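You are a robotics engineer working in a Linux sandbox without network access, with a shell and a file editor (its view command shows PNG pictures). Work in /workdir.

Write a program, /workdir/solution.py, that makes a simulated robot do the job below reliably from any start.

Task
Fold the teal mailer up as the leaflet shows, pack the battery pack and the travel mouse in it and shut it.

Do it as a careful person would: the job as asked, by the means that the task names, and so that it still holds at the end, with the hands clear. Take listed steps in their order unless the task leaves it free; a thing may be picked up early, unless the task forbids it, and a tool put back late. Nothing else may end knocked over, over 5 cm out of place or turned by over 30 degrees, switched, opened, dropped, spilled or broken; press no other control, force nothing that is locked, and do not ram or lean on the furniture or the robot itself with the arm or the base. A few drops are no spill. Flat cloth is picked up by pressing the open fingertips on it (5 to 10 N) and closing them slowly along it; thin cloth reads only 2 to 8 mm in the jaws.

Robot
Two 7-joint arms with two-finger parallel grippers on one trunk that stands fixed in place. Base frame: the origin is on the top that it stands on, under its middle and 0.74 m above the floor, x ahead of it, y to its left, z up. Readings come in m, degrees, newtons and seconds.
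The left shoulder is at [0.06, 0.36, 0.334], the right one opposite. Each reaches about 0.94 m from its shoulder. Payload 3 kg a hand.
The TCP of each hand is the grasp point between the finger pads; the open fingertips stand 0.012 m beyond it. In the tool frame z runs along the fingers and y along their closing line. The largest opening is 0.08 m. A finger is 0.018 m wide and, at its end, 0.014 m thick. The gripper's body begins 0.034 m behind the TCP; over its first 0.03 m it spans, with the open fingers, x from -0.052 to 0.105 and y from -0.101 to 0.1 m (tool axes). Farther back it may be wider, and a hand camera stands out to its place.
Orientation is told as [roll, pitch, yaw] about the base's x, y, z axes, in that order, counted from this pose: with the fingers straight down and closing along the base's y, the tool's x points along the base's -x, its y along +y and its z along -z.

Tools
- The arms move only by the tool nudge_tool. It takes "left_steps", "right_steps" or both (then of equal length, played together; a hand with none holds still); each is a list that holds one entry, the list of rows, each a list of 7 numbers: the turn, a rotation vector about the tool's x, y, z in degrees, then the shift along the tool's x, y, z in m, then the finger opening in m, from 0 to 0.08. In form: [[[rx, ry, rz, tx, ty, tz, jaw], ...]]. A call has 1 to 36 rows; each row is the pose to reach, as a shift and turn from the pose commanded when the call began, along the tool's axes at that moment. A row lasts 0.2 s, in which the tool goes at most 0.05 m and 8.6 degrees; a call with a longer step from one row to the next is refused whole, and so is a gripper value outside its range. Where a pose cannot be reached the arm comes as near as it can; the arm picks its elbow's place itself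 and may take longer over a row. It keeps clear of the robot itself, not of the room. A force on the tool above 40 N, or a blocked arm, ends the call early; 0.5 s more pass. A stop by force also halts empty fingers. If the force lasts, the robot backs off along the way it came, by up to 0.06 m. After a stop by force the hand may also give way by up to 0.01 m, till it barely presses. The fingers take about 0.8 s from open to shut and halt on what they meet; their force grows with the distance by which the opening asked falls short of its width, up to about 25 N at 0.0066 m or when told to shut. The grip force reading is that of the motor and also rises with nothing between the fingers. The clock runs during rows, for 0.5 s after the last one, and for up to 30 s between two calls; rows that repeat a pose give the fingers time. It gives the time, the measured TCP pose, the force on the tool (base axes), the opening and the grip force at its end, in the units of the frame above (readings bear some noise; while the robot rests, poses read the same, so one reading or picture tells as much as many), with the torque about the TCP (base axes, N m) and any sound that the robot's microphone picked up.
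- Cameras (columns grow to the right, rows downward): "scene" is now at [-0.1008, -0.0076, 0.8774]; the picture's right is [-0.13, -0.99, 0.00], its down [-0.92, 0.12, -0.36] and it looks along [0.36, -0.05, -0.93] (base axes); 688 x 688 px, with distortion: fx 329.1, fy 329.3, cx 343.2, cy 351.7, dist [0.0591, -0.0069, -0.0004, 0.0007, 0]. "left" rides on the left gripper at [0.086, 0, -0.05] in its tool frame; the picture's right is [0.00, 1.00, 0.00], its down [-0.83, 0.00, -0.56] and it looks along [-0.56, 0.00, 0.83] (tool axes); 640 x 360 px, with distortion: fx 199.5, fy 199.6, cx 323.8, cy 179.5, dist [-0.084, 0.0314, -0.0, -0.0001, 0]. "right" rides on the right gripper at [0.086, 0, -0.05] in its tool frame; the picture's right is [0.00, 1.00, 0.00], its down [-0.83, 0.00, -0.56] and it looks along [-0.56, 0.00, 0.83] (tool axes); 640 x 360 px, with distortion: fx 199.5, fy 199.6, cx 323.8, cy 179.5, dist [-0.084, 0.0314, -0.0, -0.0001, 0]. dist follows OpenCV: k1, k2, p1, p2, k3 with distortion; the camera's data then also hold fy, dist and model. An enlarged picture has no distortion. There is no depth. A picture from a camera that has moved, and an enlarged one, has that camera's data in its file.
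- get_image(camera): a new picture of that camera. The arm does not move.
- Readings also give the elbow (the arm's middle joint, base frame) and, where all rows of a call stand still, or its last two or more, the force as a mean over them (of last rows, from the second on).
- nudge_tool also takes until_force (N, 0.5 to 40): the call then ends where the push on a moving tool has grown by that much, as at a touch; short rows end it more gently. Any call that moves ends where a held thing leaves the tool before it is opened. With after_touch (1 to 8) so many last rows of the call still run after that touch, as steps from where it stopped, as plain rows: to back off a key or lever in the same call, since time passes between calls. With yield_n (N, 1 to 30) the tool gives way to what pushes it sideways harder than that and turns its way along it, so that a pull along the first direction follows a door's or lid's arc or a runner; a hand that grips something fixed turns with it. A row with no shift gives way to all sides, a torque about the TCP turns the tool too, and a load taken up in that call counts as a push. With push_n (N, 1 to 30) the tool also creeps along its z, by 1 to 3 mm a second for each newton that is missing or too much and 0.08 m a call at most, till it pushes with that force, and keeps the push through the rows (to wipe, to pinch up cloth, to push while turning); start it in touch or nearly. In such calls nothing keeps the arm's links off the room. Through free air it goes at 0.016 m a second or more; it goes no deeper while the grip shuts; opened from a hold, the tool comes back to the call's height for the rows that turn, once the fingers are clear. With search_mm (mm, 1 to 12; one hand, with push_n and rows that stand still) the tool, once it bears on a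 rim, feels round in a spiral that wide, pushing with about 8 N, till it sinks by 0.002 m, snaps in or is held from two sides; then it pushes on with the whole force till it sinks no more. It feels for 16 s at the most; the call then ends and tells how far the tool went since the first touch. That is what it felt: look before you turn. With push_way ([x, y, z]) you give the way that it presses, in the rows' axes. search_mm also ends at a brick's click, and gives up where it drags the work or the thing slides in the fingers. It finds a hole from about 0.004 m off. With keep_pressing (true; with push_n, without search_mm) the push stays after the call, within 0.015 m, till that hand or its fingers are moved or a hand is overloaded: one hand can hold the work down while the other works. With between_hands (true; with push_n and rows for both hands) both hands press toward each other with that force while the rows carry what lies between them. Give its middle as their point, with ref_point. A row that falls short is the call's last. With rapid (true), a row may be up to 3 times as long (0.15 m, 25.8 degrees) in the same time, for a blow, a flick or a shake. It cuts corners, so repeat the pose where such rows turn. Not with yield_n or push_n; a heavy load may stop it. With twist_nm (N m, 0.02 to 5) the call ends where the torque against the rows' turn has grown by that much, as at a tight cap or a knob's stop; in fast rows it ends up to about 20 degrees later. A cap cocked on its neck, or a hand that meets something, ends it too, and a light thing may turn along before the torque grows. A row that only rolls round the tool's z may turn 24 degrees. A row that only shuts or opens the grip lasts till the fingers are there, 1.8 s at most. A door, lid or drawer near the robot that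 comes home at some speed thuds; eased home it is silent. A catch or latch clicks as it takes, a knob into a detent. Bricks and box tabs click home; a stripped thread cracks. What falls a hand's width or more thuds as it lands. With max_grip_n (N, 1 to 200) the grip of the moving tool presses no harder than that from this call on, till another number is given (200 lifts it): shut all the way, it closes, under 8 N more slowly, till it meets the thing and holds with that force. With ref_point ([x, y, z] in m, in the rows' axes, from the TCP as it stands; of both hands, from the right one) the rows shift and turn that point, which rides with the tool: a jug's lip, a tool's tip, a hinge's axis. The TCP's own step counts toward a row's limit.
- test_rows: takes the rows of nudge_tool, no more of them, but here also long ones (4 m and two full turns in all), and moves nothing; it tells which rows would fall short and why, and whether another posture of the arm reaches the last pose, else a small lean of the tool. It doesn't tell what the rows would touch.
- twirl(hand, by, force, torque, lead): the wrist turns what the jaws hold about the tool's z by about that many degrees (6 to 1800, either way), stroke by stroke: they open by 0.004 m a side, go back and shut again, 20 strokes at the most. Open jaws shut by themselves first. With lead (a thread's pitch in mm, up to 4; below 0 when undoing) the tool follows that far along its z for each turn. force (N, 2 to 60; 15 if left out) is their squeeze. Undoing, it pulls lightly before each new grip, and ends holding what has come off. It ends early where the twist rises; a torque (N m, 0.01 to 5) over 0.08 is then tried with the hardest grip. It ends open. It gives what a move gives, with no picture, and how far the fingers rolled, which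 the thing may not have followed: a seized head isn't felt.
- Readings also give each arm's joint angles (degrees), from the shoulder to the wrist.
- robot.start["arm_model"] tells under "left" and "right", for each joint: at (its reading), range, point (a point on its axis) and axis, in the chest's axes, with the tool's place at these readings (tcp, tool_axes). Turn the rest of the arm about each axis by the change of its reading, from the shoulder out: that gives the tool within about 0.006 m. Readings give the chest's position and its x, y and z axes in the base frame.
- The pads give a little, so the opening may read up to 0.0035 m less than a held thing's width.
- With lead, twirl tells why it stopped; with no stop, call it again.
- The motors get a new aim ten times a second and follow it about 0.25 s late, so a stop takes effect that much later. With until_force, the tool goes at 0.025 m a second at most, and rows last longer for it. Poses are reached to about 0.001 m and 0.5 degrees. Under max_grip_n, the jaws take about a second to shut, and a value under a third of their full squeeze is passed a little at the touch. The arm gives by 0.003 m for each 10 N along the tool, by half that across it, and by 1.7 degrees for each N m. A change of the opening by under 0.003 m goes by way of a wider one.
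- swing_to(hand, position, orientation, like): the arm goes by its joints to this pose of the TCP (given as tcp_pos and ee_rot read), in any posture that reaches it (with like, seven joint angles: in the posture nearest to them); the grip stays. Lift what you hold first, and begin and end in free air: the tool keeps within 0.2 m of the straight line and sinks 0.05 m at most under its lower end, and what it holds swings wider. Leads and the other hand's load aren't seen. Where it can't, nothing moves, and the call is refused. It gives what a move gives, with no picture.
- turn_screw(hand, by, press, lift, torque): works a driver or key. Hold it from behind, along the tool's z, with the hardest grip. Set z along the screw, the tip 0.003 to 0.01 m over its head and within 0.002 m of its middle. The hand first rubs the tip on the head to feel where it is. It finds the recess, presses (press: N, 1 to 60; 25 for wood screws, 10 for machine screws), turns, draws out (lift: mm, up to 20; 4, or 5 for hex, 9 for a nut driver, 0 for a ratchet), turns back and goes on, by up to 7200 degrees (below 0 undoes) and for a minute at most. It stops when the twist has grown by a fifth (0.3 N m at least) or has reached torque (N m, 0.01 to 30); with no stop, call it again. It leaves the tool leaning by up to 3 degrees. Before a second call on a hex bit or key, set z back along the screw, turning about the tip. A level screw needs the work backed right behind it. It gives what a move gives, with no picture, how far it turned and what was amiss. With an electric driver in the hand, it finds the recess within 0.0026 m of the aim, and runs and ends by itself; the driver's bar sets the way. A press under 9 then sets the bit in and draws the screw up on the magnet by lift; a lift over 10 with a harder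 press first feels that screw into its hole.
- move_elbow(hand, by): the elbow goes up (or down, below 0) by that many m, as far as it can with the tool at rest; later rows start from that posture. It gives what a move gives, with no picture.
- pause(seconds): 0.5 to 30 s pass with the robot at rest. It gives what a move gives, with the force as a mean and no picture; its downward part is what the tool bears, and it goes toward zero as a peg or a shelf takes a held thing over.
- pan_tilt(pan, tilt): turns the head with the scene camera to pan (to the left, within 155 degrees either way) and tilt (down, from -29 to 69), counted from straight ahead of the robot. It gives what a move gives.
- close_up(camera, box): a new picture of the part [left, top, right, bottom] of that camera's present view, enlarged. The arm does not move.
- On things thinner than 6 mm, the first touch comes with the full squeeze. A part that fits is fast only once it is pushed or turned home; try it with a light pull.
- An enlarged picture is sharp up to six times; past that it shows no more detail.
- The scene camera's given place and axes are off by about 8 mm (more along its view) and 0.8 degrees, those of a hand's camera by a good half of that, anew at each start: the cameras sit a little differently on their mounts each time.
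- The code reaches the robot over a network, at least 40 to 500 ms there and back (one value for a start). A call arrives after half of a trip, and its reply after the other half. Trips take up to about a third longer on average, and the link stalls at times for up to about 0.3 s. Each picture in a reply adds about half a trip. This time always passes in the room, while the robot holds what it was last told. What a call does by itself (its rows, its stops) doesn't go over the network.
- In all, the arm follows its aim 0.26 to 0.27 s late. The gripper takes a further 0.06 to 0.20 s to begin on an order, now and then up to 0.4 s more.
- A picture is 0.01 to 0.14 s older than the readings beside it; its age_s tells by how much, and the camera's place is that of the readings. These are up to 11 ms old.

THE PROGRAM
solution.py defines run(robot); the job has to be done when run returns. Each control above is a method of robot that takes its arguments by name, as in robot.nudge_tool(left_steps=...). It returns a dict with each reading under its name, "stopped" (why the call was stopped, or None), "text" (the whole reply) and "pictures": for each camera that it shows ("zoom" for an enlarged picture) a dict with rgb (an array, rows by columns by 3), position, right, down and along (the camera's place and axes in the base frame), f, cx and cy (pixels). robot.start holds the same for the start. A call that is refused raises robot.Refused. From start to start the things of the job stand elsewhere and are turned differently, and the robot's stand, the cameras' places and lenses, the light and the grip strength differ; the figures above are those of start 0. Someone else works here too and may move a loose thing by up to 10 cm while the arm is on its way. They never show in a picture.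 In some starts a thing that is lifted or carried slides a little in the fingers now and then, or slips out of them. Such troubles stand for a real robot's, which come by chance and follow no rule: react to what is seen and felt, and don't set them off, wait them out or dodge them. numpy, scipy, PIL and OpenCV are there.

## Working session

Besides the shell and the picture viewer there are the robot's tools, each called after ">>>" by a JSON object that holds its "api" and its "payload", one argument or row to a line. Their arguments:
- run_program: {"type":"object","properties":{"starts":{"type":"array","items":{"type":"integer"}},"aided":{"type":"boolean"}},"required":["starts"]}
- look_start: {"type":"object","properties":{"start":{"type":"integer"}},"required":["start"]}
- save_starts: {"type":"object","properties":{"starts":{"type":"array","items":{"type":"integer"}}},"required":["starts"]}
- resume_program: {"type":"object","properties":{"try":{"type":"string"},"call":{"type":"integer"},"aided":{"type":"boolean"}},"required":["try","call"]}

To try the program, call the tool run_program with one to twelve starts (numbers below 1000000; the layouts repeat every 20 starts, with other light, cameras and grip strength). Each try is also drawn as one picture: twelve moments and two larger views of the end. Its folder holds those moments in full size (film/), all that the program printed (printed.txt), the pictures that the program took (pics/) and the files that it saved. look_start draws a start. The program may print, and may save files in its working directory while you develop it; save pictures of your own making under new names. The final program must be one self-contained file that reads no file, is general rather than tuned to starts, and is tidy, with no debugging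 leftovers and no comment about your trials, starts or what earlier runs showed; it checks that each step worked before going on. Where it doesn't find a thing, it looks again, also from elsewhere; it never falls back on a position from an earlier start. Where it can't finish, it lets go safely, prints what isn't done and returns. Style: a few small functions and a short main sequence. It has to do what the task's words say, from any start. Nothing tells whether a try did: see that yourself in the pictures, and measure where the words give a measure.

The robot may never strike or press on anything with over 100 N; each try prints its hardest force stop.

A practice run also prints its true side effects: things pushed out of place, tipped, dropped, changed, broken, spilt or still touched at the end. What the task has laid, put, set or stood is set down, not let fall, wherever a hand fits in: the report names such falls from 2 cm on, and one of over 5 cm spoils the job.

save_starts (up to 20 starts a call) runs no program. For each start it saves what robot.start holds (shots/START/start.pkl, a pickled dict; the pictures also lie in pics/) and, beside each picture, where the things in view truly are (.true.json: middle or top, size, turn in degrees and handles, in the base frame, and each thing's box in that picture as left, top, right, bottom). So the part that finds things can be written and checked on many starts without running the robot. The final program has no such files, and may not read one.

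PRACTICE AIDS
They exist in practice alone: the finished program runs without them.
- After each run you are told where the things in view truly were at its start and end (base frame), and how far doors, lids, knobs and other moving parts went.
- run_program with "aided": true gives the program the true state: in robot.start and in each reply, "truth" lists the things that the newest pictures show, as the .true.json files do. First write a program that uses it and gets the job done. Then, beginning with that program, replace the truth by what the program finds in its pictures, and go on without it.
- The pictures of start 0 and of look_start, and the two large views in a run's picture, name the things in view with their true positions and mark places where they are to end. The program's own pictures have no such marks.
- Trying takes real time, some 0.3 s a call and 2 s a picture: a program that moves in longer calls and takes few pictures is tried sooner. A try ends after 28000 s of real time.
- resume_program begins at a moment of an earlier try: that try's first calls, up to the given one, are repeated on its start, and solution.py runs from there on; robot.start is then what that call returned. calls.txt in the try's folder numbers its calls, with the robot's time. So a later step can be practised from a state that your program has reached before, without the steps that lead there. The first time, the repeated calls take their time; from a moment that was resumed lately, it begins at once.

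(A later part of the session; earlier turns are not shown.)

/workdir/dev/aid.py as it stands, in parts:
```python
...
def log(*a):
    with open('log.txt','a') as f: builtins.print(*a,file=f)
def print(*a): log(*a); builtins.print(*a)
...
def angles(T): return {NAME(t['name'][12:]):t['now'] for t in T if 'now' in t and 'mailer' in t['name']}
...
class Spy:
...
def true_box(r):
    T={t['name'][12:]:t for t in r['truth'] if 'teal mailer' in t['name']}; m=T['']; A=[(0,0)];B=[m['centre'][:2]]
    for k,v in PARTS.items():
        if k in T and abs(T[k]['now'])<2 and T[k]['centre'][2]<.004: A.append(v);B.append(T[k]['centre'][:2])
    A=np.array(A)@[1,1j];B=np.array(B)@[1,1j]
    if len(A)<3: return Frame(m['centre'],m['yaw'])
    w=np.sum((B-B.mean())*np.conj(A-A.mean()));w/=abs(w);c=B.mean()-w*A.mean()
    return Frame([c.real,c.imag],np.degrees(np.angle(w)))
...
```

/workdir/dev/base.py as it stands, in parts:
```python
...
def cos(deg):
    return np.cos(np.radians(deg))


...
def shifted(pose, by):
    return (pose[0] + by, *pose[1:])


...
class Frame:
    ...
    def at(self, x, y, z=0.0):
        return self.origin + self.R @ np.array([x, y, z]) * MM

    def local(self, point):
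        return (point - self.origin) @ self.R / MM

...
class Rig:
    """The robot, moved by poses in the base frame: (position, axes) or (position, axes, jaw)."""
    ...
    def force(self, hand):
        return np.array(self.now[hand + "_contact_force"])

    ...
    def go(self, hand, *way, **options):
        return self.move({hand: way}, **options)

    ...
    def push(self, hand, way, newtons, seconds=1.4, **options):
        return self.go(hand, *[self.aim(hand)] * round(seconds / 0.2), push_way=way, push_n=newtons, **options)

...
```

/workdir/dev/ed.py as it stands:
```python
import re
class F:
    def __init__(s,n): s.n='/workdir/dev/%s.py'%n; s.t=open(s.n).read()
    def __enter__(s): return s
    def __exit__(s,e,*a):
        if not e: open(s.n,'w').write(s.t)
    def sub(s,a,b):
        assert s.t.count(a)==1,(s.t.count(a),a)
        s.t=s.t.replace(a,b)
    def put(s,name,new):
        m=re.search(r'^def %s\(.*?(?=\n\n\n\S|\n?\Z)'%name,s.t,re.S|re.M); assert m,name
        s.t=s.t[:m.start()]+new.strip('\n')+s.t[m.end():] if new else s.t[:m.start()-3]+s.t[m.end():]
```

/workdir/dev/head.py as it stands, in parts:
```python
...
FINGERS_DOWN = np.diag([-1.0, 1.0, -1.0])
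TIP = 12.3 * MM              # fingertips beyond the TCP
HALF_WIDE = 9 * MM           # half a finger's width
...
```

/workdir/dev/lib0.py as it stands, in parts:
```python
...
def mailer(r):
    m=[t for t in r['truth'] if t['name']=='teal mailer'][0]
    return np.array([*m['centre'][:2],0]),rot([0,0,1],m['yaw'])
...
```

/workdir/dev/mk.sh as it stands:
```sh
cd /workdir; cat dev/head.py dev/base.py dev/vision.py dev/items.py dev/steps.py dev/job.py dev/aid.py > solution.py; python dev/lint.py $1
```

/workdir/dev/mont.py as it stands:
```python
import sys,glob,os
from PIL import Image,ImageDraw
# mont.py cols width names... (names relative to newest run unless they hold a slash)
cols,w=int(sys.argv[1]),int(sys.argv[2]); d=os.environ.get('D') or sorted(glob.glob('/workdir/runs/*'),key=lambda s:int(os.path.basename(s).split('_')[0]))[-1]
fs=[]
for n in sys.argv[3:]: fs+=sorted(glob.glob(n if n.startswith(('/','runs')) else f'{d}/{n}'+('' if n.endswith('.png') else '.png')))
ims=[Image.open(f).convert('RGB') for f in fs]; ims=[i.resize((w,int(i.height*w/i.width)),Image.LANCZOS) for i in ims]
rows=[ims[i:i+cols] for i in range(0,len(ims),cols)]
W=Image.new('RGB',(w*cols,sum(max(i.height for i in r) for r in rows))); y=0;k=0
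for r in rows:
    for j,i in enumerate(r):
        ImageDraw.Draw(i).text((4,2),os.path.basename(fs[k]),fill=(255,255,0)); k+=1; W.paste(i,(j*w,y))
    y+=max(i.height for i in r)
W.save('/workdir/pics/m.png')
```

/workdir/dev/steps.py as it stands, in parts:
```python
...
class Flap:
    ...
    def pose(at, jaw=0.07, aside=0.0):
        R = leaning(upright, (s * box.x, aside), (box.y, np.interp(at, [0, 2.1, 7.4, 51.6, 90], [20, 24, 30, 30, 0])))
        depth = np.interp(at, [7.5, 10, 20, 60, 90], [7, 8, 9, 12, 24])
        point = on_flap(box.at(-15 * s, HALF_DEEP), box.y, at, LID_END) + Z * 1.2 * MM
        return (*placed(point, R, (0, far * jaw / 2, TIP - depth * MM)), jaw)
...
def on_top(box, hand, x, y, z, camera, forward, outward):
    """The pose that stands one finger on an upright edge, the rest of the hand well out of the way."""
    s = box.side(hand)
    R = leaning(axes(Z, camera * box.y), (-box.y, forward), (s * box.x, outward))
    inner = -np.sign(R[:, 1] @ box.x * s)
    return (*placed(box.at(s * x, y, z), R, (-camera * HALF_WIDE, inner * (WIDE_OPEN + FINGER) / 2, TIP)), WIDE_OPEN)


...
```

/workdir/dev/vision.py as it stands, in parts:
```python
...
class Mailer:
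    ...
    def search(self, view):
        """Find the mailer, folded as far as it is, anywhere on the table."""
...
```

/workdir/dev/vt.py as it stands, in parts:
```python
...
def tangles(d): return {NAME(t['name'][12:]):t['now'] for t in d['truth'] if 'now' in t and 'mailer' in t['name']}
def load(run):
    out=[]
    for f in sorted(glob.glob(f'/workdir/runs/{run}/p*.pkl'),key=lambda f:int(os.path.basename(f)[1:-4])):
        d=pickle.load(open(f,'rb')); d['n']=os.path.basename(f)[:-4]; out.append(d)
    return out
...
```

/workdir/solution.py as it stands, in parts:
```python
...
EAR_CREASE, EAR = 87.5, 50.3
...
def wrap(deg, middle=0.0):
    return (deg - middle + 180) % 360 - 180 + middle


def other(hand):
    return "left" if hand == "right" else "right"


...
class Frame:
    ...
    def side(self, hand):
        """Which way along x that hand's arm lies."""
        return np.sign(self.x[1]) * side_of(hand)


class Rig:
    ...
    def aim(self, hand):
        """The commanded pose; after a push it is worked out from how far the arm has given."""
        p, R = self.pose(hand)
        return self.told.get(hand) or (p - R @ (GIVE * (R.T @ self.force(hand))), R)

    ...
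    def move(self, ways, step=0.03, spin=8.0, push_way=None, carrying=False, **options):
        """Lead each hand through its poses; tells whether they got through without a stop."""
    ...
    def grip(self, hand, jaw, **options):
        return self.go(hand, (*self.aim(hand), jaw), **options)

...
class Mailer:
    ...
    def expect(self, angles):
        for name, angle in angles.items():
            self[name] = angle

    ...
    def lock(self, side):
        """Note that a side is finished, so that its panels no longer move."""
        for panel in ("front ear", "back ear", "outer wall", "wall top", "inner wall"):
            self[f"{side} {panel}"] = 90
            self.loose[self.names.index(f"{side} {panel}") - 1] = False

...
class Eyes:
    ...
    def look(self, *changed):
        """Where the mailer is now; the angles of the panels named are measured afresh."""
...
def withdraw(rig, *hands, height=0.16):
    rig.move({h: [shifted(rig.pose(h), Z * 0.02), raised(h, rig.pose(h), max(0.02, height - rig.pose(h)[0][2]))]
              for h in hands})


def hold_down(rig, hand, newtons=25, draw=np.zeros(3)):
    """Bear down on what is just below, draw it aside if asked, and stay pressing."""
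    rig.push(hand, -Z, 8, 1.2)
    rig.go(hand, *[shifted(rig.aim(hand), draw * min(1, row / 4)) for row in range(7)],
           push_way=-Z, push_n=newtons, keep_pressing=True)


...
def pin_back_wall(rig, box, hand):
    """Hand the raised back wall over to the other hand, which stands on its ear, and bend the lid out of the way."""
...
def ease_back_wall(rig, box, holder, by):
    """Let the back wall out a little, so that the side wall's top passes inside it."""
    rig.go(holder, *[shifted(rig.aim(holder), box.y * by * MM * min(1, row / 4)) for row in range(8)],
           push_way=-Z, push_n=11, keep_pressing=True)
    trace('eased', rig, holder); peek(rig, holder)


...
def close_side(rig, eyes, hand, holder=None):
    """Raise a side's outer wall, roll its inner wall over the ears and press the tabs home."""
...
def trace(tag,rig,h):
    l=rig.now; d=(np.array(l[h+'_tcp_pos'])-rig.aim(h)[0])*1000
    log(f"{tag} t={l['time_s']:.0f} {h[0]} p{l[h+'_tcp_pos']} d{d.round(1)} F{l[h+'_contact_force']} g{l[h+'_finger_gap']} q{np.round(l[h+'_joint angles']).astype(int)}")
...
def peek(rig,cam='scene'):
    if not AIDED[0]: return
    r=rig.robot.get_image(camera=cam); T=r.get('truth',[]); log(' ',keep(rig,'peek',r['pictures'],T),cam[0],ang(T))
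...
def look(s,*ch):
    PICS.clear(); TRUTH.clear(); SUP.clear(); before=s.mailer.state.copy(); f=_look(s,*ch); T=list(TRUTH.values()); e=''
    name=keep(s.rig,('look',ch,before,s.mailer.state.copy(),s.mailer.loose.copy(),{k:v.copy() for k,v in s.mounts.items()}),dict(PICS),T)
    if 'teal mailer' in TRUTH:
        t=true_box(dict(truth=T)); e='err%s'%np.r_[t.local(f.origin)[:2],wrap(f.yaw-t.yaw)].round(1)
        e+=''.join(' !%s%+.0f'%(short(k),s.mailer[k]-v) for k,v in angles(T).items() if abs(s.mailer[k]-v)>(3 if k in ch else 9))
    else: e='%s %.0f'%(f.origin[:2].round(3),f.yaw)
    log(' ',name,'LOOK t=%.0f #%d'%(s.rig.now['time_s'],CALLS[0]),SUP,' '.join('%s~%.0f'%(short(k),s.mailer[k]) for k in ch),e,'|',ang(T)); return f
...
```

```bash
cd /workdir; for r in runs/070_start{1,11,13,2} runs/071_start{20,23,25,33,24,29}; do echo "${r#runs/} $(sed -n '/== the ears/,/== the right side/p' $r/log.txt | grep -o '^ear3\|^eased\|^== the back\|^lid \|^peg\|^down\|^lifted\|RBE=[0-9]*\|LBE=[0-9]*' | tr '\n' ' ' | sed 's/RBE=/b/g; s/LBE=/l/g')"; grep "^ear3" $r/log.txt | cut -c1-100;  grep -A1 "^lid t" $r/log.txt | cut -c1-100 | tail -1; done; D=runs/071_start33 python dev/mont.py 2 640 p32 p33 p34 p49
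```

```text
070_start1 peg lifted b165 b86 down peg lifted l164 l85 == the back lifted lid  l88 ear3 b102 eased l85 b101 l89 b104 b102 b104 b101 
ear3 t=393 r p[0.3291, -0.0586, 0.0593] d[-1.7  0.6  5.8] F[-4.7, 4.8, 19.9] g0.08 q[ 62  16 -20 149
  p27 r BW=92 LBE=88 lid=7 RFE=88 tuck=-8  @[0.374, 0.067] -125 tilt1
070_start11 peg lifted b164 b88 down peg lifted l165 l89 == the back lifted lid  ear3 b96 eased b94 
ear3 t=505 r p[0.334, -0.0596, 0.0549] d[-2.  -0.5  5.5] F[-6.8, -2.3, 18.4] g0.08 q[ 62  17 -21 148
  p29 r BW=91 lid=8 tuck=-8  @[0.377, 0.07] -125 tilt1
070_start13 peg lifted b163 b85 down peg lifted l166 l87 == the back lifted lid  ear3 b102 eased b100 l89 b102 b109 b106 
ear3 t=409 r p[0.3337, -0.0587, 0.0603] d[-1.5  0.3  5.3] F[-3.7, 3.2, 18.3] g0.0801 q[ 62  16 -21 1
  p27 r BW=92 lid=6 tuck=-8  @[0.376, 0.069] -125 tilt1
070_start2 peg lifted b163 b84 down peg lifted l165 l86 == the back lifted lid  l88 ear3 l86 b101 eased b99 l88 l90 b102 b100 
ear3 t=381 r p[0.3315, -0.0576, 0.0602] d[-1.7  0.3  5.2] F[-5.2, 3.0, 17.7] g0.08 q[ 63  16 -21 149
  p27 r BW=92 LBE=88 lid=7 RFE=86 tuck=-9  @[0.376, 0.069] -125 tilt1
071_start20 peg lifted b165 b88 down peg lifted l165 l88 == the back lifted lid  ear3 b97 eased b94 l89 b95 
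ear3 t=460 r p[0.3362, -0.0598, 0.0551] d[-1.7 -0.3  5.4] F[-5.1, -1.2, 18.3] g0.0798 q[ 62  17 -21 
  p25 r BW=92 lid=7 tuck=-8  @[0.378, 0.069] -124
071_start23 peg lifted b166 b86 down peg lifted l165 l86 == the back lifted lid  ear3 b95 eased b92 l89 
ear3 t=453 r p[0.33, -0.0606, 0.0553] d[-1.8 -0.4  5.5] F[-5.7, -1.9, 18.4] g0.08 q[ 63  17 -21 148 
  p28 r BW=91 FW=90 lid=8 RFE=87 tuck=-8  @[0.373, 0.068] -125
071_start25 peg lifted b165 b87 down peg lifted l164 l87 == the back lifted lid  ear3 b96 eased b93 l89 b95 eased eased 
ear3 t=432 r p[0.3331, -0.059, 0.0557] d[-1.8 -0.2  5.6] F[-5.5, -0.3, 18.9] g0.0798 q[ 64  17 -22 1
  p27 r BW=91 lid=8 tuck=-9  @[0.377, 0.071] -124 tilt1
071_start33 peg lifted b165 b87 down peg lifted l164 l86 == the back lifted lid  ear3 b95 eased b91 l89 b93 
ear3 t=456 r p[0.3324, -0.0595, 0.0549] d[-1.4 -0.3  5.5] F[-2.9, -1.3, 19.1] g0.08 q[ 62  17 -21 14
  p32 r BW=92 lid=6 tuck=-8  @[0.376, 0.069] -124
071_start24 peg lifted b165 b86 down peg lifted l165 l86 == the back lifted lid  ear3 b100 eased b98 l89 b103 b100 b102 b100 
ear3 t=411 r p[0.3058, -0.0578, 0.0604] d[-1.7  0.5  5.9] F[-4.3, 4.1, 20.2] g0.0798 q[ 57  14 -13 1
  p27 r BW=91 lid=8 tuck=-8  @[0.348, 0.07] -125 tilt1
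071_start29 peg lifted b164 b87 down peg lifted l165 l87 == the back lifted lid  ear3 b105 eased b103 l89 b105 b103 b107 b102 
ear3 t=472 r p[0.3323, -0.0582, 0.0596] d[-1.7  0.4  5.6] F[-5.0, 3.7, 18.9] g0.08 q[ 59  16 -18 149
  p28 r BW=91 lid=8 RFE=88 tuck=-8  @[0.376, 0.067] -125 tilt1
```

View /workdir/pics/m.png

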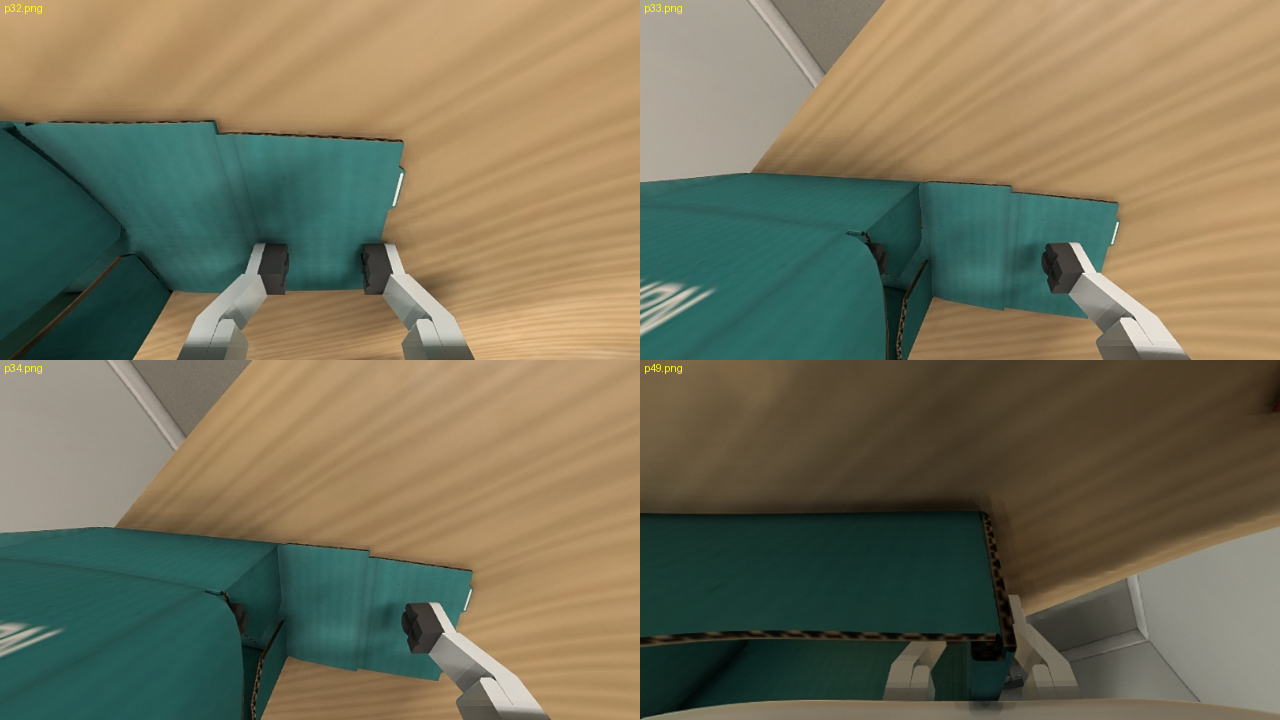

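```bash
cd /workdir; python - <<'EOF'
import pickle,numpy as np
from PIL import Image
rows=[]
for run,a,b in (('071_start33',33,35),('071_start23',29,31),('071_start29',29,31)):
    im=Image.open(f'runs/{run}/p{a}.png').crop((170,80,330,240)).resize((320,320),Image.LANCZOS)
    d=pickle.load(open(f'runs/{run}/p{b}.pkl','rb')); P=d['pictures']
    rows.append(np.hstack([np.array(im),np.array(Image.fromarray(P['zoom']['rgb']).crop((170,200,520,550)).resize((320,320))),np.array(Image.fromarray(P['left']['rgb']).resize((569,320)))]))
Image.fromarray(np.clip(np.vstack(rows)*1.4,0,255).astype(np.uint8)).save('pics/m.png')
EOF
```

```text
(no output)
```

View /workdir/pics/m.png

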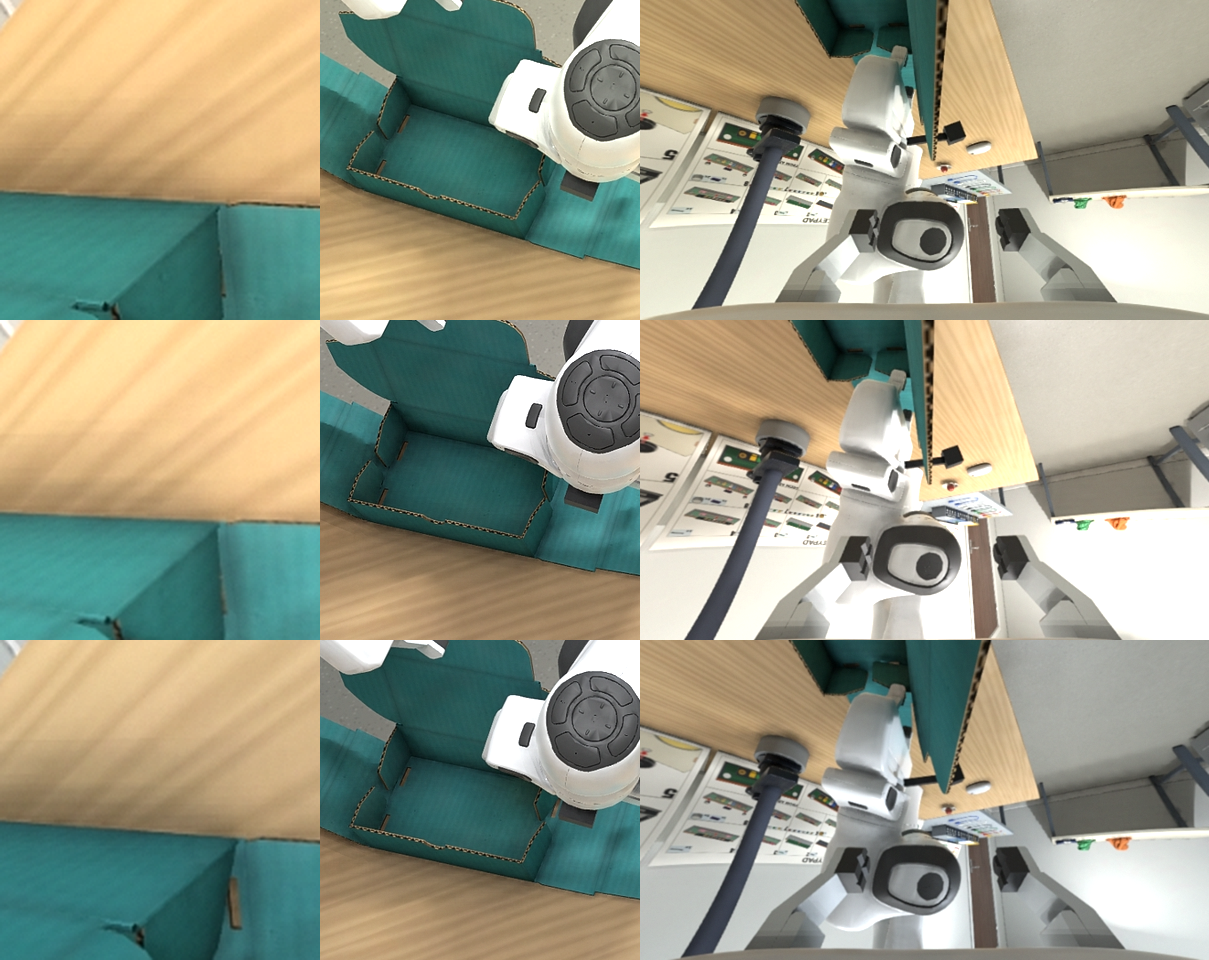

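```bash
cd /workdir; cat > dev/v18.py <<'EOF'
exec(open('/workdir/dev/vt.py').read())
import re
for r in sorted(glob.glob('runs/07[01]*')):
    m=re.search(r'\n +(p\d+) r .*\near3.*\n +(p\d+)',open(r+'/log.txt').read())
    if not m: continue
    d=pickle.load(open(f'{r}/{m[2]}.pkl','rb')); d0=pickle.load(open(f'{r}/{m[1]}.pkl','rb')); b=true_box(d); rep=d['reply']; b0=true_box(d0)
    R=Rotation.from_euler('xyz',rep['right_ee_rot'],degrees=True).as_matrix()@FINGERS_DOWN; p=np.array(rep['right_tcp_pos'])
    inner=-np.sign(R[:,1]@b.x)
    print(r[5:],b.local(p+R@[-HALF_WIDE,inner*.047,TIP]).round(1),'ear %.0f->%.0f'%(tangles(d0)['right back ear'],tangles(d)['right back ear']),'moved',b0.local(b.at(87,33))[:2].round(1),'F',(np.array(rep['right_contact_force'])@b.R).round(1),'T',(np.array(rep['right_ft_torque'])@b.R).round(2))
EOF
python dev/v18.py | sort -k5 -n | sort -t'[' -k2 -n
```

```text
070_start8 [77.7 31.2 57.8] ear 89->106 moved [88.6 33.1] F [ 0.8 -5.2 18.9] T [-0.03  0.84  0.2 ]
070_start10 [78.3 30.5 56.8] ear 88->104 moved [88.4 33.4] F [-0.3 -6.8 18.5] T [-0.09  0.83  0.24]
071_start29 [78.3 30.5 57.2] ear 86->105 moved [87.3 33.4] F [-0.2 -6.2 18.9] T [-0.15  0.81  0.27]
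070_start13 [78.5 31.8 57.9] ear 85->102 moved [88.4 33.4] F [-0.7 -4.8 18.3] T [-0.07  0.79  0.25]
070_start5 [78.7 30.5 56.8] ear 86->105 moved [88.1 33.2] F [ 0.1 -5.4 19. ] T [-0.11  0.9   0.22]
070_start1 [78.9 29.6 56.8] ear 86->102 moved [87.9 33. ] F [-1.4 -6.6 19.9] T [-0.13  0.9   0.26]
071_start35 [78.9 31.6 57.5] ear 87->103 moved [87.9 33. ] F [-0.1 -4.5 18.9] T [-0.08  0.82  0.21]
071_start39 [78.9 31.3 57.4] ear 85->100 moved [87.6 33.1] F [ 0.9 -5.9 20.1] T [-0.13  0.88  0.2 ]
070_start18 [79.2 30.3 56.8] ear 86->103 moved [87.8 33. ] F [ 0.5 -5.7 19.5] T [-0.11  0.86  0.21]
070_start2 [79.2 31.6 57.4] ear 84->101 moved [87.4 32.7] F [ 0.4 -6.  17.7] T [-0.11  0.82  0.2 ]
071_start24 [79.2 31.7 58.1] ear 85->100 moved [88.  33.5] F [-1.1 -5.8 20.2] T [-0.09  0.85  0.25]
071_start32 [79.2 29.7 56.8] ear 85->102 moved [87.4 33.4] F [-0.3 -6.4 17.9] T [-0.1   0.82  0.29]
071_start36 [79.6 32.3 58.5] ear 85->99 moved [88.  33.2] F [-1.2 -4.9 19. ] T [-0.06  0.84  0.23]
070_start17 [80.2 28.9 57.1] ear 85->100 moved [88.  33.4] F [ 1.1 -5.9 18.8] T [-0.1   0.83  0.25]
070_start7 [82.2 31.1 54.9] ear 86->100 moved [86.5 32.3] F [ 3.8 -4.1 19.8] T [0.06 0.93 0.08]
070_start11 [82.7 28.3 52.4] ear 88->96 moved [86.  37.5] F [ 5.5 -4.6 18.4] T [-0.03  0.81  0.12]
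071_start20 [82.9 29.5 52.4] ear 88->97 moved [84.7 37. ] F [ 3.7 -3.7 18.3] T [-0.08  0.85  0.08]
071_start23 [82.9 28.7 52.8] ear 86->95 moved [85.2 36.8] F [ 4.7 -3.7 18.4] T [-0.05  0.8   0.1 ]
071_start25 [83.  29.  52.9] ear 87->96 moved [86.6 36.2] F [ 3.2 -4.5 18.9] T [-0.03  0.82  0.14]
071_start33 [83.2 28.1 52.2] ear 86->95 moved [85.2 36. ] F [ 2.7 -1.7 19.1] T [-0.04  0.79  0.01]
```

```bash
cd /workdir; cat > dev/v19.py <<'EOF'
exec(open('/workdir/dev/vt.py').read())
for r,ns in (('071_start33',(32,33,34,44,49,50)),('071_start29',(28,29,30))):
  for n in ns:
    d=pickle.load(open(f'runs/{r}/p{n}.pkl','rb')); b=true_box(d); T={t['name'][12:]:t for t in d['truth']}; rep=d['reply']
    R=Rotation.from_euler('xyz',rep['right_ee_rot'],degrees=True).as_matrix()@FINGERS_DOWN; p=np.array(rep['right_tcp_pos']); inner=-np.sign(R[:,1]@b.x)
    print(r[4:],n,'fing',b.local(p+R@[-HALF_WIDE,inner*.047,TIP]).round(1),[(k[:9],b.local(np.array(T[k]['centre'])).round(0).tolist(),T[k]['now']) for k in ('right back ear','back wall','right front ear','right lid wing') if k in T])
EOF
python dev/v19.py
```

```text
start33 32 fing [139.5 -18.6   2.9] [('right bac', [89.0, 29.0, 29.0], 86.2), ('back wall', [-0.0, 53.0, 32.0], 92.5), ('right fro', [89.0, -32.0, 31.0], 85.6), ('right lid', [101.0, 42.0, 113.0], 1.2)]
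start33 33 fing [83.2 28.1 52.2] [('right bac', [85.0, 28.0, 29.0], 95.2), ('back wall', [-0.0, 52.0, 31.0], 92.6), ('right fro', [89.0, -32.0, 31.0], 85.5), ('right lid', [101.0, 47.0, 113.0], 1.2)]
start33 34 fing [84.9 29.7 52. ] [('right bac', [87.0, 30.0, 29.0], 91.2), ('back wall', [1.0, 54.0, 31.0], 91.2), ('right fro', [89.0, -32.0, 31.0], 85.5), ('right lid', [101.0, 59.0, 113.0], 1.2)]
start33 44 fing [83.7 30.  50.6] [('right bac', [86.0, 30.0, 29.0], 93.1), ('right fro', [90.0, -32.0, 31.0], 85.3), ('right lid', [101.0, 59.0, 113.0], 1.1)]
start33 49 fing [83.9 30.2 50.5] [('right bac', [86.0, 30.0, 29.0], 92.4), ('right fro', [89.0, -33.0, 32.0], 85.3), ('right lid', [101.0, 59.0, 113.0], 1.1)]
start33 50 fing [240.  295.1 227.5] [('right bac', [96.0, 35.0, 32.0], 69.2), ('back wall', [1.0, 57.0, 31.0], 84.8), ('right fro', [90.0, -33.0, 32.0], 85.2)]
start29 28 fing [138.4 -16.6   2.8] [('right bac', [89.0, 30.0, 29.0], 86.2), ('back wall', [0.0, 54.0, 32.0], 91.2), ('right fro', [88.0, -31.0, 31.0], 87.9), ('right lid', [102.0, 44.0, 113.0], 1.2)]
start29 29 fing [78.3 30.5 57.2] [('right bac', [81.0, 30.0, 29.0], 105.1), ('back wall', [-0.0, 53.0, 31.0], 90.4), ('right fro', [90.0, -32.0, 30.0], 85.7), ('right lid', [101.0, 49.0, 113.0], 1.2)]
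start29 30 fing [78.4 37.2 59.4] [('right bac', [81.0, 34.0, 32.0], 103.2), ('back wall', [-1.0, 57.0, 31.0], 83.6), ('right fro', [89.0, -31.0, 30.0], 85.6), ('right lid', [101.0, 72.0, 112.0], 1.2)]
```

```bash
cd /workdir; grep -n "" runs/071_start29/calls.txt | sed -n 196,222p | cut -d: -f2 | tr '\n' ';'; grep -B3 -A2 "^lid t" runs/071_start29/log.txt | cut -c1-120
cat > dev/x1.py <<'EOF'

def run(robot):
    AIDED[0]=True; rig=Rig(Spy(robot)); rig.jaw['left']=0.0
    def tb():
        r=rig.robot.get_image(camera='right'); return true_box(r),angles(r['truth'])
    box,A=tb(); print(A); holder='right'
    rig.push('left', -Z, 7, keep_pressing=True)
    rig.go(holder, shifted(rig.pose(holder), Z * 0.01), shifted(rig.pose(holder), Z * 0.07), step=0.016)
    for x in (92,90.5,89,87.5,86,84.5,83,94):
        box,A=tb(); e=A['right back ear']; ex=88+24*cos(e)
        rest = on_top(box, holder, x+ex-89.5, 33, 58, 1, 15, 12)
        rig.go(holder, shifted(rest, Z * 0.016 - box.y * 0.015), shifted(rest, Z * 0.008), shifted(rest, Z * 0.004), step=0.012)
        o=''
        for n in (8,14,22):
            rig.push(holder,-Z,n,1.4); p,R=rig.pose(holder); inner=-np.sign(R[:,1]@box.x)
            o+=' %s'%box.local(p+R@[-HALF_WIDE,inner*.047,TIP]).round(1)
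        b,A=tb(); o+=' F%s ear %.0f>%.0f BW%.0f'%((rig.force(holder)@box.R).round(1),e,A['right back ear'],A['back wall'])
        rig.go(holder,shifted(rig.pose(holder),Z*.012),step=.004); o+=' up F%.1f'%rig.force(holder)[2]
        print(x,o)
EOF
cat dev/head.py dev/base.py dev/vision.py dev/items.py dev/steps.py dev/job.py dev/aid.py dev/x1.py > solution.py
```

```text
196 480.0 s nudge_tool;197 480.2 s get_image;198 480.8 s close_up;199 481.2 s get_image;200 481.5 s get_image;201 487.7 s swing_to;202 489.8 s nudge_tool;203 494.6 s nudge_tool;204 494.8 s get_image;205 499.5 s nudge_tool;206 499.7 s get_image;207 503.0 s nudge_tool;208 503.3 s get_image;209 503.8 s close_up;210 504.2 s get_image;211 504.5 s get_image;212 511.0 s nudge_tool;213 511.2 s get_image;214 514.2 s nudge_tool;215 514.4 s get_image;216 516.7 s nudge_tool;217 516.9 s get_image;218 519.7 s nudge_tool;219 519.9 s get_image;220 523.7 s nudge_tool;221 524.0 s get_image;222 527.0 s nudge_tool;  p26 LOOK t=405 #167 [0.29, 0.29] LOW~41 err[-1.1 -0.4 -0.3] |   @[0.377, 0.066] -126
  p27 LOOK t=418 #172 [0.28, 0.28]  err[-1.2 -0.2 -0.2] | FW=88  @[0.377, 0.066] -126
lifted t=447 l p[0.5645, -0.0853, 0.0518] d[ 0.7 -0.3  0.1] F[3.8, -1.4, -0.6] g0.0701 q[ 39  67   3  51   0  92 -84]
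lid t=457 l p[0.3928, 0.0294, 0.209] d[ 1.6 -1.2 -0.4] F[0.8, -0.4, -0.2] g0.0027 q[  37    0   -1  140   47   51 -125]
  p28 r BW=91 lid=8 RFE=88 tuck=-8  @[0.376, 0.067] -125 tilt1
ear3 t=472 r p[0.3323, -0.0582, 0.0596] d[-1.7  0.4  5.6] F[-5.0, 3.7, 18.9] g0.08 q[ 59  16 -18 149 -93   7  -8]
```

```bash
cd /workdir; sed -n 180,188p runs/071_start29/calls.txt
```

```text
180 443.7 s nudge_tool
181 446.8 s nudge_tool
182 453.2 s nudge_tool
183 455.9 s nudge_tool
184 457.1 s nudge_tool
185 457.3 s get_image
186 459.8 s nudge_tool
187 461.8 s nudge_tool
188 464.3 s nudge_tool
```

>>> {"api": "resume_program", "payload": {
  "try": "071_start29",
  "call": 185,
  "aided": true
}}

```text
start 29: the program ran to its end; ended at 542 s after 59 calls; force stops 0; side effects: mailer flap is still touched; mailer right back ear is still touched; mailer lid is still touched; picture: runs/072_start29/film.png
truly, at the start (base frame, m): teal mailer middle [0.257, -0.142, 0.002], turned 111.0 degrees; battery pack middle [0.416, 0.007, 0.008], turned -121.0 degrees; teal mailer inside top [0.253, -0.144, 0.003], turned 111.0 degrees; travel mouse middle [0.301, -0.479, 0.013], turned 95.0 degrees; teal mailer left inner wall middle [0.322, -0.316, 0.002], turned to 0.0 degrees (shut 90.0, open 0.0); teal mailer left wall top middle [0.311, -0.286, 0.002], turned to 0.0 degrees (shut 90.0, open 0.0); teal mailer left outer wall middle [0.299, -0.255, 0.002], turned to -0.0 degrees (shut 90.0, open 0.0); teal mailer left front ear middle [0.373, -0.218, 0.002], turned to -0.0 degrees (shut 90.0, open 0.0); teal mailer front wall middle [0.335, -0.113, 0.002], turned to 0.0 degrees (shut 90.0, open 0.0); teal mailer left back ear middle [0.219, -0.275, 0.002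], turned to 0.0 degrees (shut 90.0, open 0.0); teal mailer right front ear middle [0.295, -0.01, 0.002], turned to -0.0 degrees (shut 90.0, open 0.0); teal mailer left lid wing middle [0.137, -0.295, 0.002], turned to 0.0 degrees (shut 90.0, open 0.0)
truly, at the end (base frame, m): teal mailer middle [0.375, 0.067, 0.002], turned -124.0 degrees; battery pack middle [0.383, 0.29, 0.008], turned -88.0 degrees; teal mailer inside top [0.378, 0.065, 0.003], turned -124.0 degrees; travel mouse middle [0.301, -0.479, 0.013], turned 95.0 degrees; teal mailer tuck flap middle [0.406, 0.046, 0.19], turned to -5.8 degrees (shut 90.0, open 0.0); teal mailer right back ear middle [0.346, -0.031, 0.029], turned to 64.2 degrees (shut 90.0, open 0.0); teal mailer right wall top middle [0.289, -0.06, 0.002], turned to -0.5 degrees (shut 90.0, open 0.0); teal mailer right lid wing middle [0.356, -0.042, 0.113], turned to -1.0 degrees (shut 90.0, open 0.0); teal mailer right outer wall middle [0.307, -0.032, 0.002], turned to 0.2 degrees (shut 90.0, open 0.0); teal mailer right inner wall middle [0.271, -0.086, 0.002], turned to 0.4 degrees (shut 90.0, open 0.0); teal mailer right front ear middle [0.298, 0.011, 0.031], turned to 85.9 degrees (shut 90.0, open 0.0); teal mailer lid middle [0.412, 0.042, 0.113], turned to 5.8 degrees (shut 90.0, open 0.0); teal mailer back wall middle [0.419, 0.038, 0.031], turned to 91.6 degrees (shut 90.0, open 0.0); teal mailer front wall middle [0.329, 0.098, 0.031], turned to 87.1 degrees (shut 90.0, open 0.0); teal mailer left back ear middle [0.449, 0.124, 0.029], turned to 87.2 degrees (shut 90.0, open 0.0); teal mailer left front ear middle [0.398, 0.159, 0.031], turned to 87.3 degrees (shut 90.0, open 0.0)
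truly, parts that move: teal mailer left inner wall turns from 90 (shut) to 0 (open) degrees: 0 at the start, 0 to 6.1 on the way, 1.4 at the end; teal mailer left wall top turns from 90 (shut) to 0 (open) degrees: 0 at the start, -0.3 to 6.8 on the way, 1.3 at the end; teal mailer left outer wall turns from 90 (shut) to 0 (open) degrees: -0 at the start, -0 to 86.6 on the way, 41.4 at the end; teal mailer left front ear turns from 90 (shut) to 0 (open) degrees: -0 at the start, -26.2 to 164.6 on the way, 87.3 at the end; teal mailer front wall turns from 90 (shut) to 0 (open) degrees: 0 at the start, 0 to 145.8 on the way, 87.1 at the end; teal mailer left back ear turns from 90 (shut) to 0 (open) degrees: 0 at the start, 0 to 165.1 on the way, 87.2 at the end; teal mailer right front ear turns from 90 (shut) to 0 (open) degrees: -0 at the start, -26.2 to 162.2 on the way, 85.9 at the end; teal mailer left lid wing turns from 90 (shut) to 0 (open) degrees: 0 at the start, 0 to 1.3 on the way, 1.1 at the end
{'right inner wall': 0.7, 'tuck': -7.7, 'right wall top': -0.3, 'right outer wall': 1.0, 'lid': 6.0, 'right front ear': 85.9, 'right back ear': 85.8, 'right wing': 1.2, 'left wing': 1.2, 'back wall': 92.5, 'front wall': 87.4, 'left back ear': 87.8}
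92  [92.  31.2 55.1] [91.3 29.7 53. ] [90.6 29.9 51.1] F[ 5.2 -4.6 20.3] ear 86>88 BW93 up F-0.7
90.5  [91.2 31.8 58. ] [90.3 30.1 54.5] [89.6 29.2 51.6] F[ 3.  -8.  20.6] ear 84>85 BW92 up F-1.6
89  [90.8 31.6 57.7] [89.7 29.2 56.2] [89.  28.4 55.9] F[ 2.  -9.7 21.6] ear 79>84 BW92 up F-2.5
87.5  [89.8 31.  57.8] [88.6 29.3 56.8] [88.2 28.4 55.9] F[ 1.9 -7.8 20. ] ear 76>80 BW93 up F-2.9
86  [89.3 32.4 60.3] [88.5 30.9 57.4] [87.8 29.  56.5] F[  1.  -11.9  21.9] ear 74>78 BW92 up F-3.3
84.5  [88.3 31.1 60.6] [86.9 29.  57.3] [86.7 27.6 56.6] F[ 1.3 -9.2 22. ] ear 71>76 BW93 up F-3.5
83  [90.2 31.5 58.5] [89.3 29.9 57.5] [89.  27.9 56.5] F[  2.9 -10.4  21.9] ear 68>71 BW93 up F-3.8
94  [98.4 31.5 59.9] [98.  30.7 54.2] [96.9 29.1 51.4] F[ 1.  -9.1 20.4] ear 67>68 BW93 up F-1.6
```

```bash
cd /workdir; python - <<'EOF'
import sys; sys.path.insert(0,'dev')
from ed import F
with F('steps') as f:
    f.put('pin_back_wall','''def pin_back_wall(rig, box, hand):
    """Hand the raised back wall over to the other hand, which stands on its ear, and bend the lid out of the way."""
    holder = other(hand)
    rest = on_top(box, holder, EAR_CREASE - 2, 33, 58, 1, 15, 12)
    rig.go(holder, shifted(rest, Z * 0.016 - box.y * 0.015), shifted(rest, Z * 0.008), shifted(rest, Z * 0.004), step=0.012)
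    hold_down(rig, holder, 14, box.side(hand) * box.x * 0.005)
    rig.grip(hand, 0.07)
    rig.push(holder, -Z, 20, 1.0, keep_pressing=True)
    trace('ear3', rig, holder); peek(rig, holder)
    held = rig.aim(hand)
    rig.go(hand, shifted(held, box.y * 0.035), shifted(held, box.y * 0.11 - Z * 0.012), shifted(held, box.y * 0.05), step=0.012)
    withdraw(rig, hand, height=0.27)
    ease_back_wall(rig, box, holder, 5)
''')
    f.sub('hold_down(rig, hand, 22)','hold_down(rig, hand, 16)')
    f.sub('''    rig.push(hand, -Z, 18, 2.0, keep_pressing=True)
''','''    hold_down(rig, hand, 14, -box.y * 0.004)
''')
with F('job') as f:
    f.sub('''            pin_back_wall(rig, box, "left")
''','''            rig.push("left", -Z, 7, keep_pressing=True)
            rig.go("right", *[shifted(rig.pose("right"), Z * height) for height in (0.01, 0.07)], step=0.016)
            eyes.mailer.expect({"back wall": 92, "lid": 7, "tuck": -8})
            pin_back_wall(rig, eyes.look(), "left")
''')
    f.sub('''            eyes.mailer.expect({"back wall": 84, "lid": -5, "right back ear": 100})''','''            eyes.mailer.expect({"back wall": 84, "lid": -5, "tuck": 0, "right back ear": 100})''')
    f.sub('''    close_side(rig, eyes, "right")
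''','''    close_side(rig, eyes, "right")
    eyes.mailer.lock({"front wall": 88, "back wall": 87})
''')
    f.sub('''    eyes.mailer.lock(hand)
''','''    eyes.mailer.lock({f"{hand} {panel}": 90 for panel in ("front ear", "back ear", "outer wall", "wall top", "inner wall")})
''')
with F('vision') as f:
    f.sub('''    def lock(self, side):
        """Note that a side is finished, so that its panels no longer move."""
        for panel in ("front ear", "back ear", "outer wall", "wall top", "inner wall"):
            self[f"{side} {panel}"] = 90
            self.loose[self.names.index(f"{side} {panel}") - 1] = False
''','''    def lock(self, angles):
        """Note that some panels are held at these angles for good."""
        self.expect(angles)
        self.loose[[self.names.index(name) - 1 for name in angles]] = False
''')
    f.sub('''        """Find the mailer, folded as far as it is, anywhere on the table."""
''','''        """Find the mailer, folded as far as it is, anywhere on the table; in doubt, turned as it was."""
''')
    f.sub('''        teal, best = cv2.copyMakeBorder(teal, 100, 100, 100, 100, cv2.BORDER_CONSTANT), (0, 0, 0)
''','''        teal, best, was = cv2.copyMakeBorder(teal, 100, 100, 100, 100, cv2.BORDER_CONSTANT), (0, 0, 0), self.state[2]
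''')
    f.sub('(scores.max() / shape.sum(), scores','(scores.max() / shape.sum() - abs(wrap(yaw - was)) / 1500, scores')
EOF
sh dev/mk.sh; cp solution.py dev/sol_072.py; ls shots/6 shots/6/pics; python - <<'EOF'
import json
for s in (6,14):
    import glob
    for t in json.load(open(glob.glob(f'/workdir/shots/{s}/pics/*scene.true.json')[0])):
        if 'mailer ' not in t['name']: print(s,{k:v for k,v in t.items() if k in('name','centre','yaw','size')})
EOF
```

```text
lint ok 1605 lines
shots/6:
pics
start.pkl

shots/6/pics:
000_left.json
000_left.png
000_left.true.json
000_right.json
000_right.png
000_right.true.json
000_scene.json
000_scene.png
000_scene.true.jsonTraceback (most recent call last):
  File "<stdin>", line 5, in <module>
TypeError: string indices must be integers, not 'str'
```

>>> {"api": "look_start", "payload": {
  "start": 26
}}

```text
time_s: 0.0
left_tcp_pos: [0.5654, -0.0236, 0.2721]
left_ee_rot: [0.0, 0.0, 0.0]
left_contact_force: [0.4, -0.2, 0.2]
left_ft_torque: [0.01, -0.03, -0.02]
left_finger_gap: 0.0801
left_grip_force: 0.0
left_joint angles: [32.9, 18.0, 4.7, 103.5, -1.7, 58.6, 38.3]
left_elbow: [0.2036, 0.2573, 0.6088]
right_tcp_pos: [0.0667, -0.6677, 0.3224]
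right_ee_rot: [0.0, 0.0, 0.0]
right_contact_force: [0.3, 0.3, -0.7]
right_ft_torque: [0.0, -0.01, 0.01]
right_finger_gap: 0.08
right_grip_force: 0.1
right_joint angles: [-88.1, -44.6, -0.7, 159.6, -0.5, 65.0, -88.3]
right_elbow: [0.0547, -0.1953, 0.6168]
chest position: [-0.0, 0.0002, 0.3339]
chest axes: [[1.0, 0.0004, 0.0], [-0.0004, 1.0, 0.0], [0.0, 0.0, 1.0]]
head pan, tilt: [-16.7, 70.2]
pictures: runs/073_start26/pics/000_scene.png, runs/073_start26/pics/000_right.png, runs/073_start26/pics/000_left.png
```

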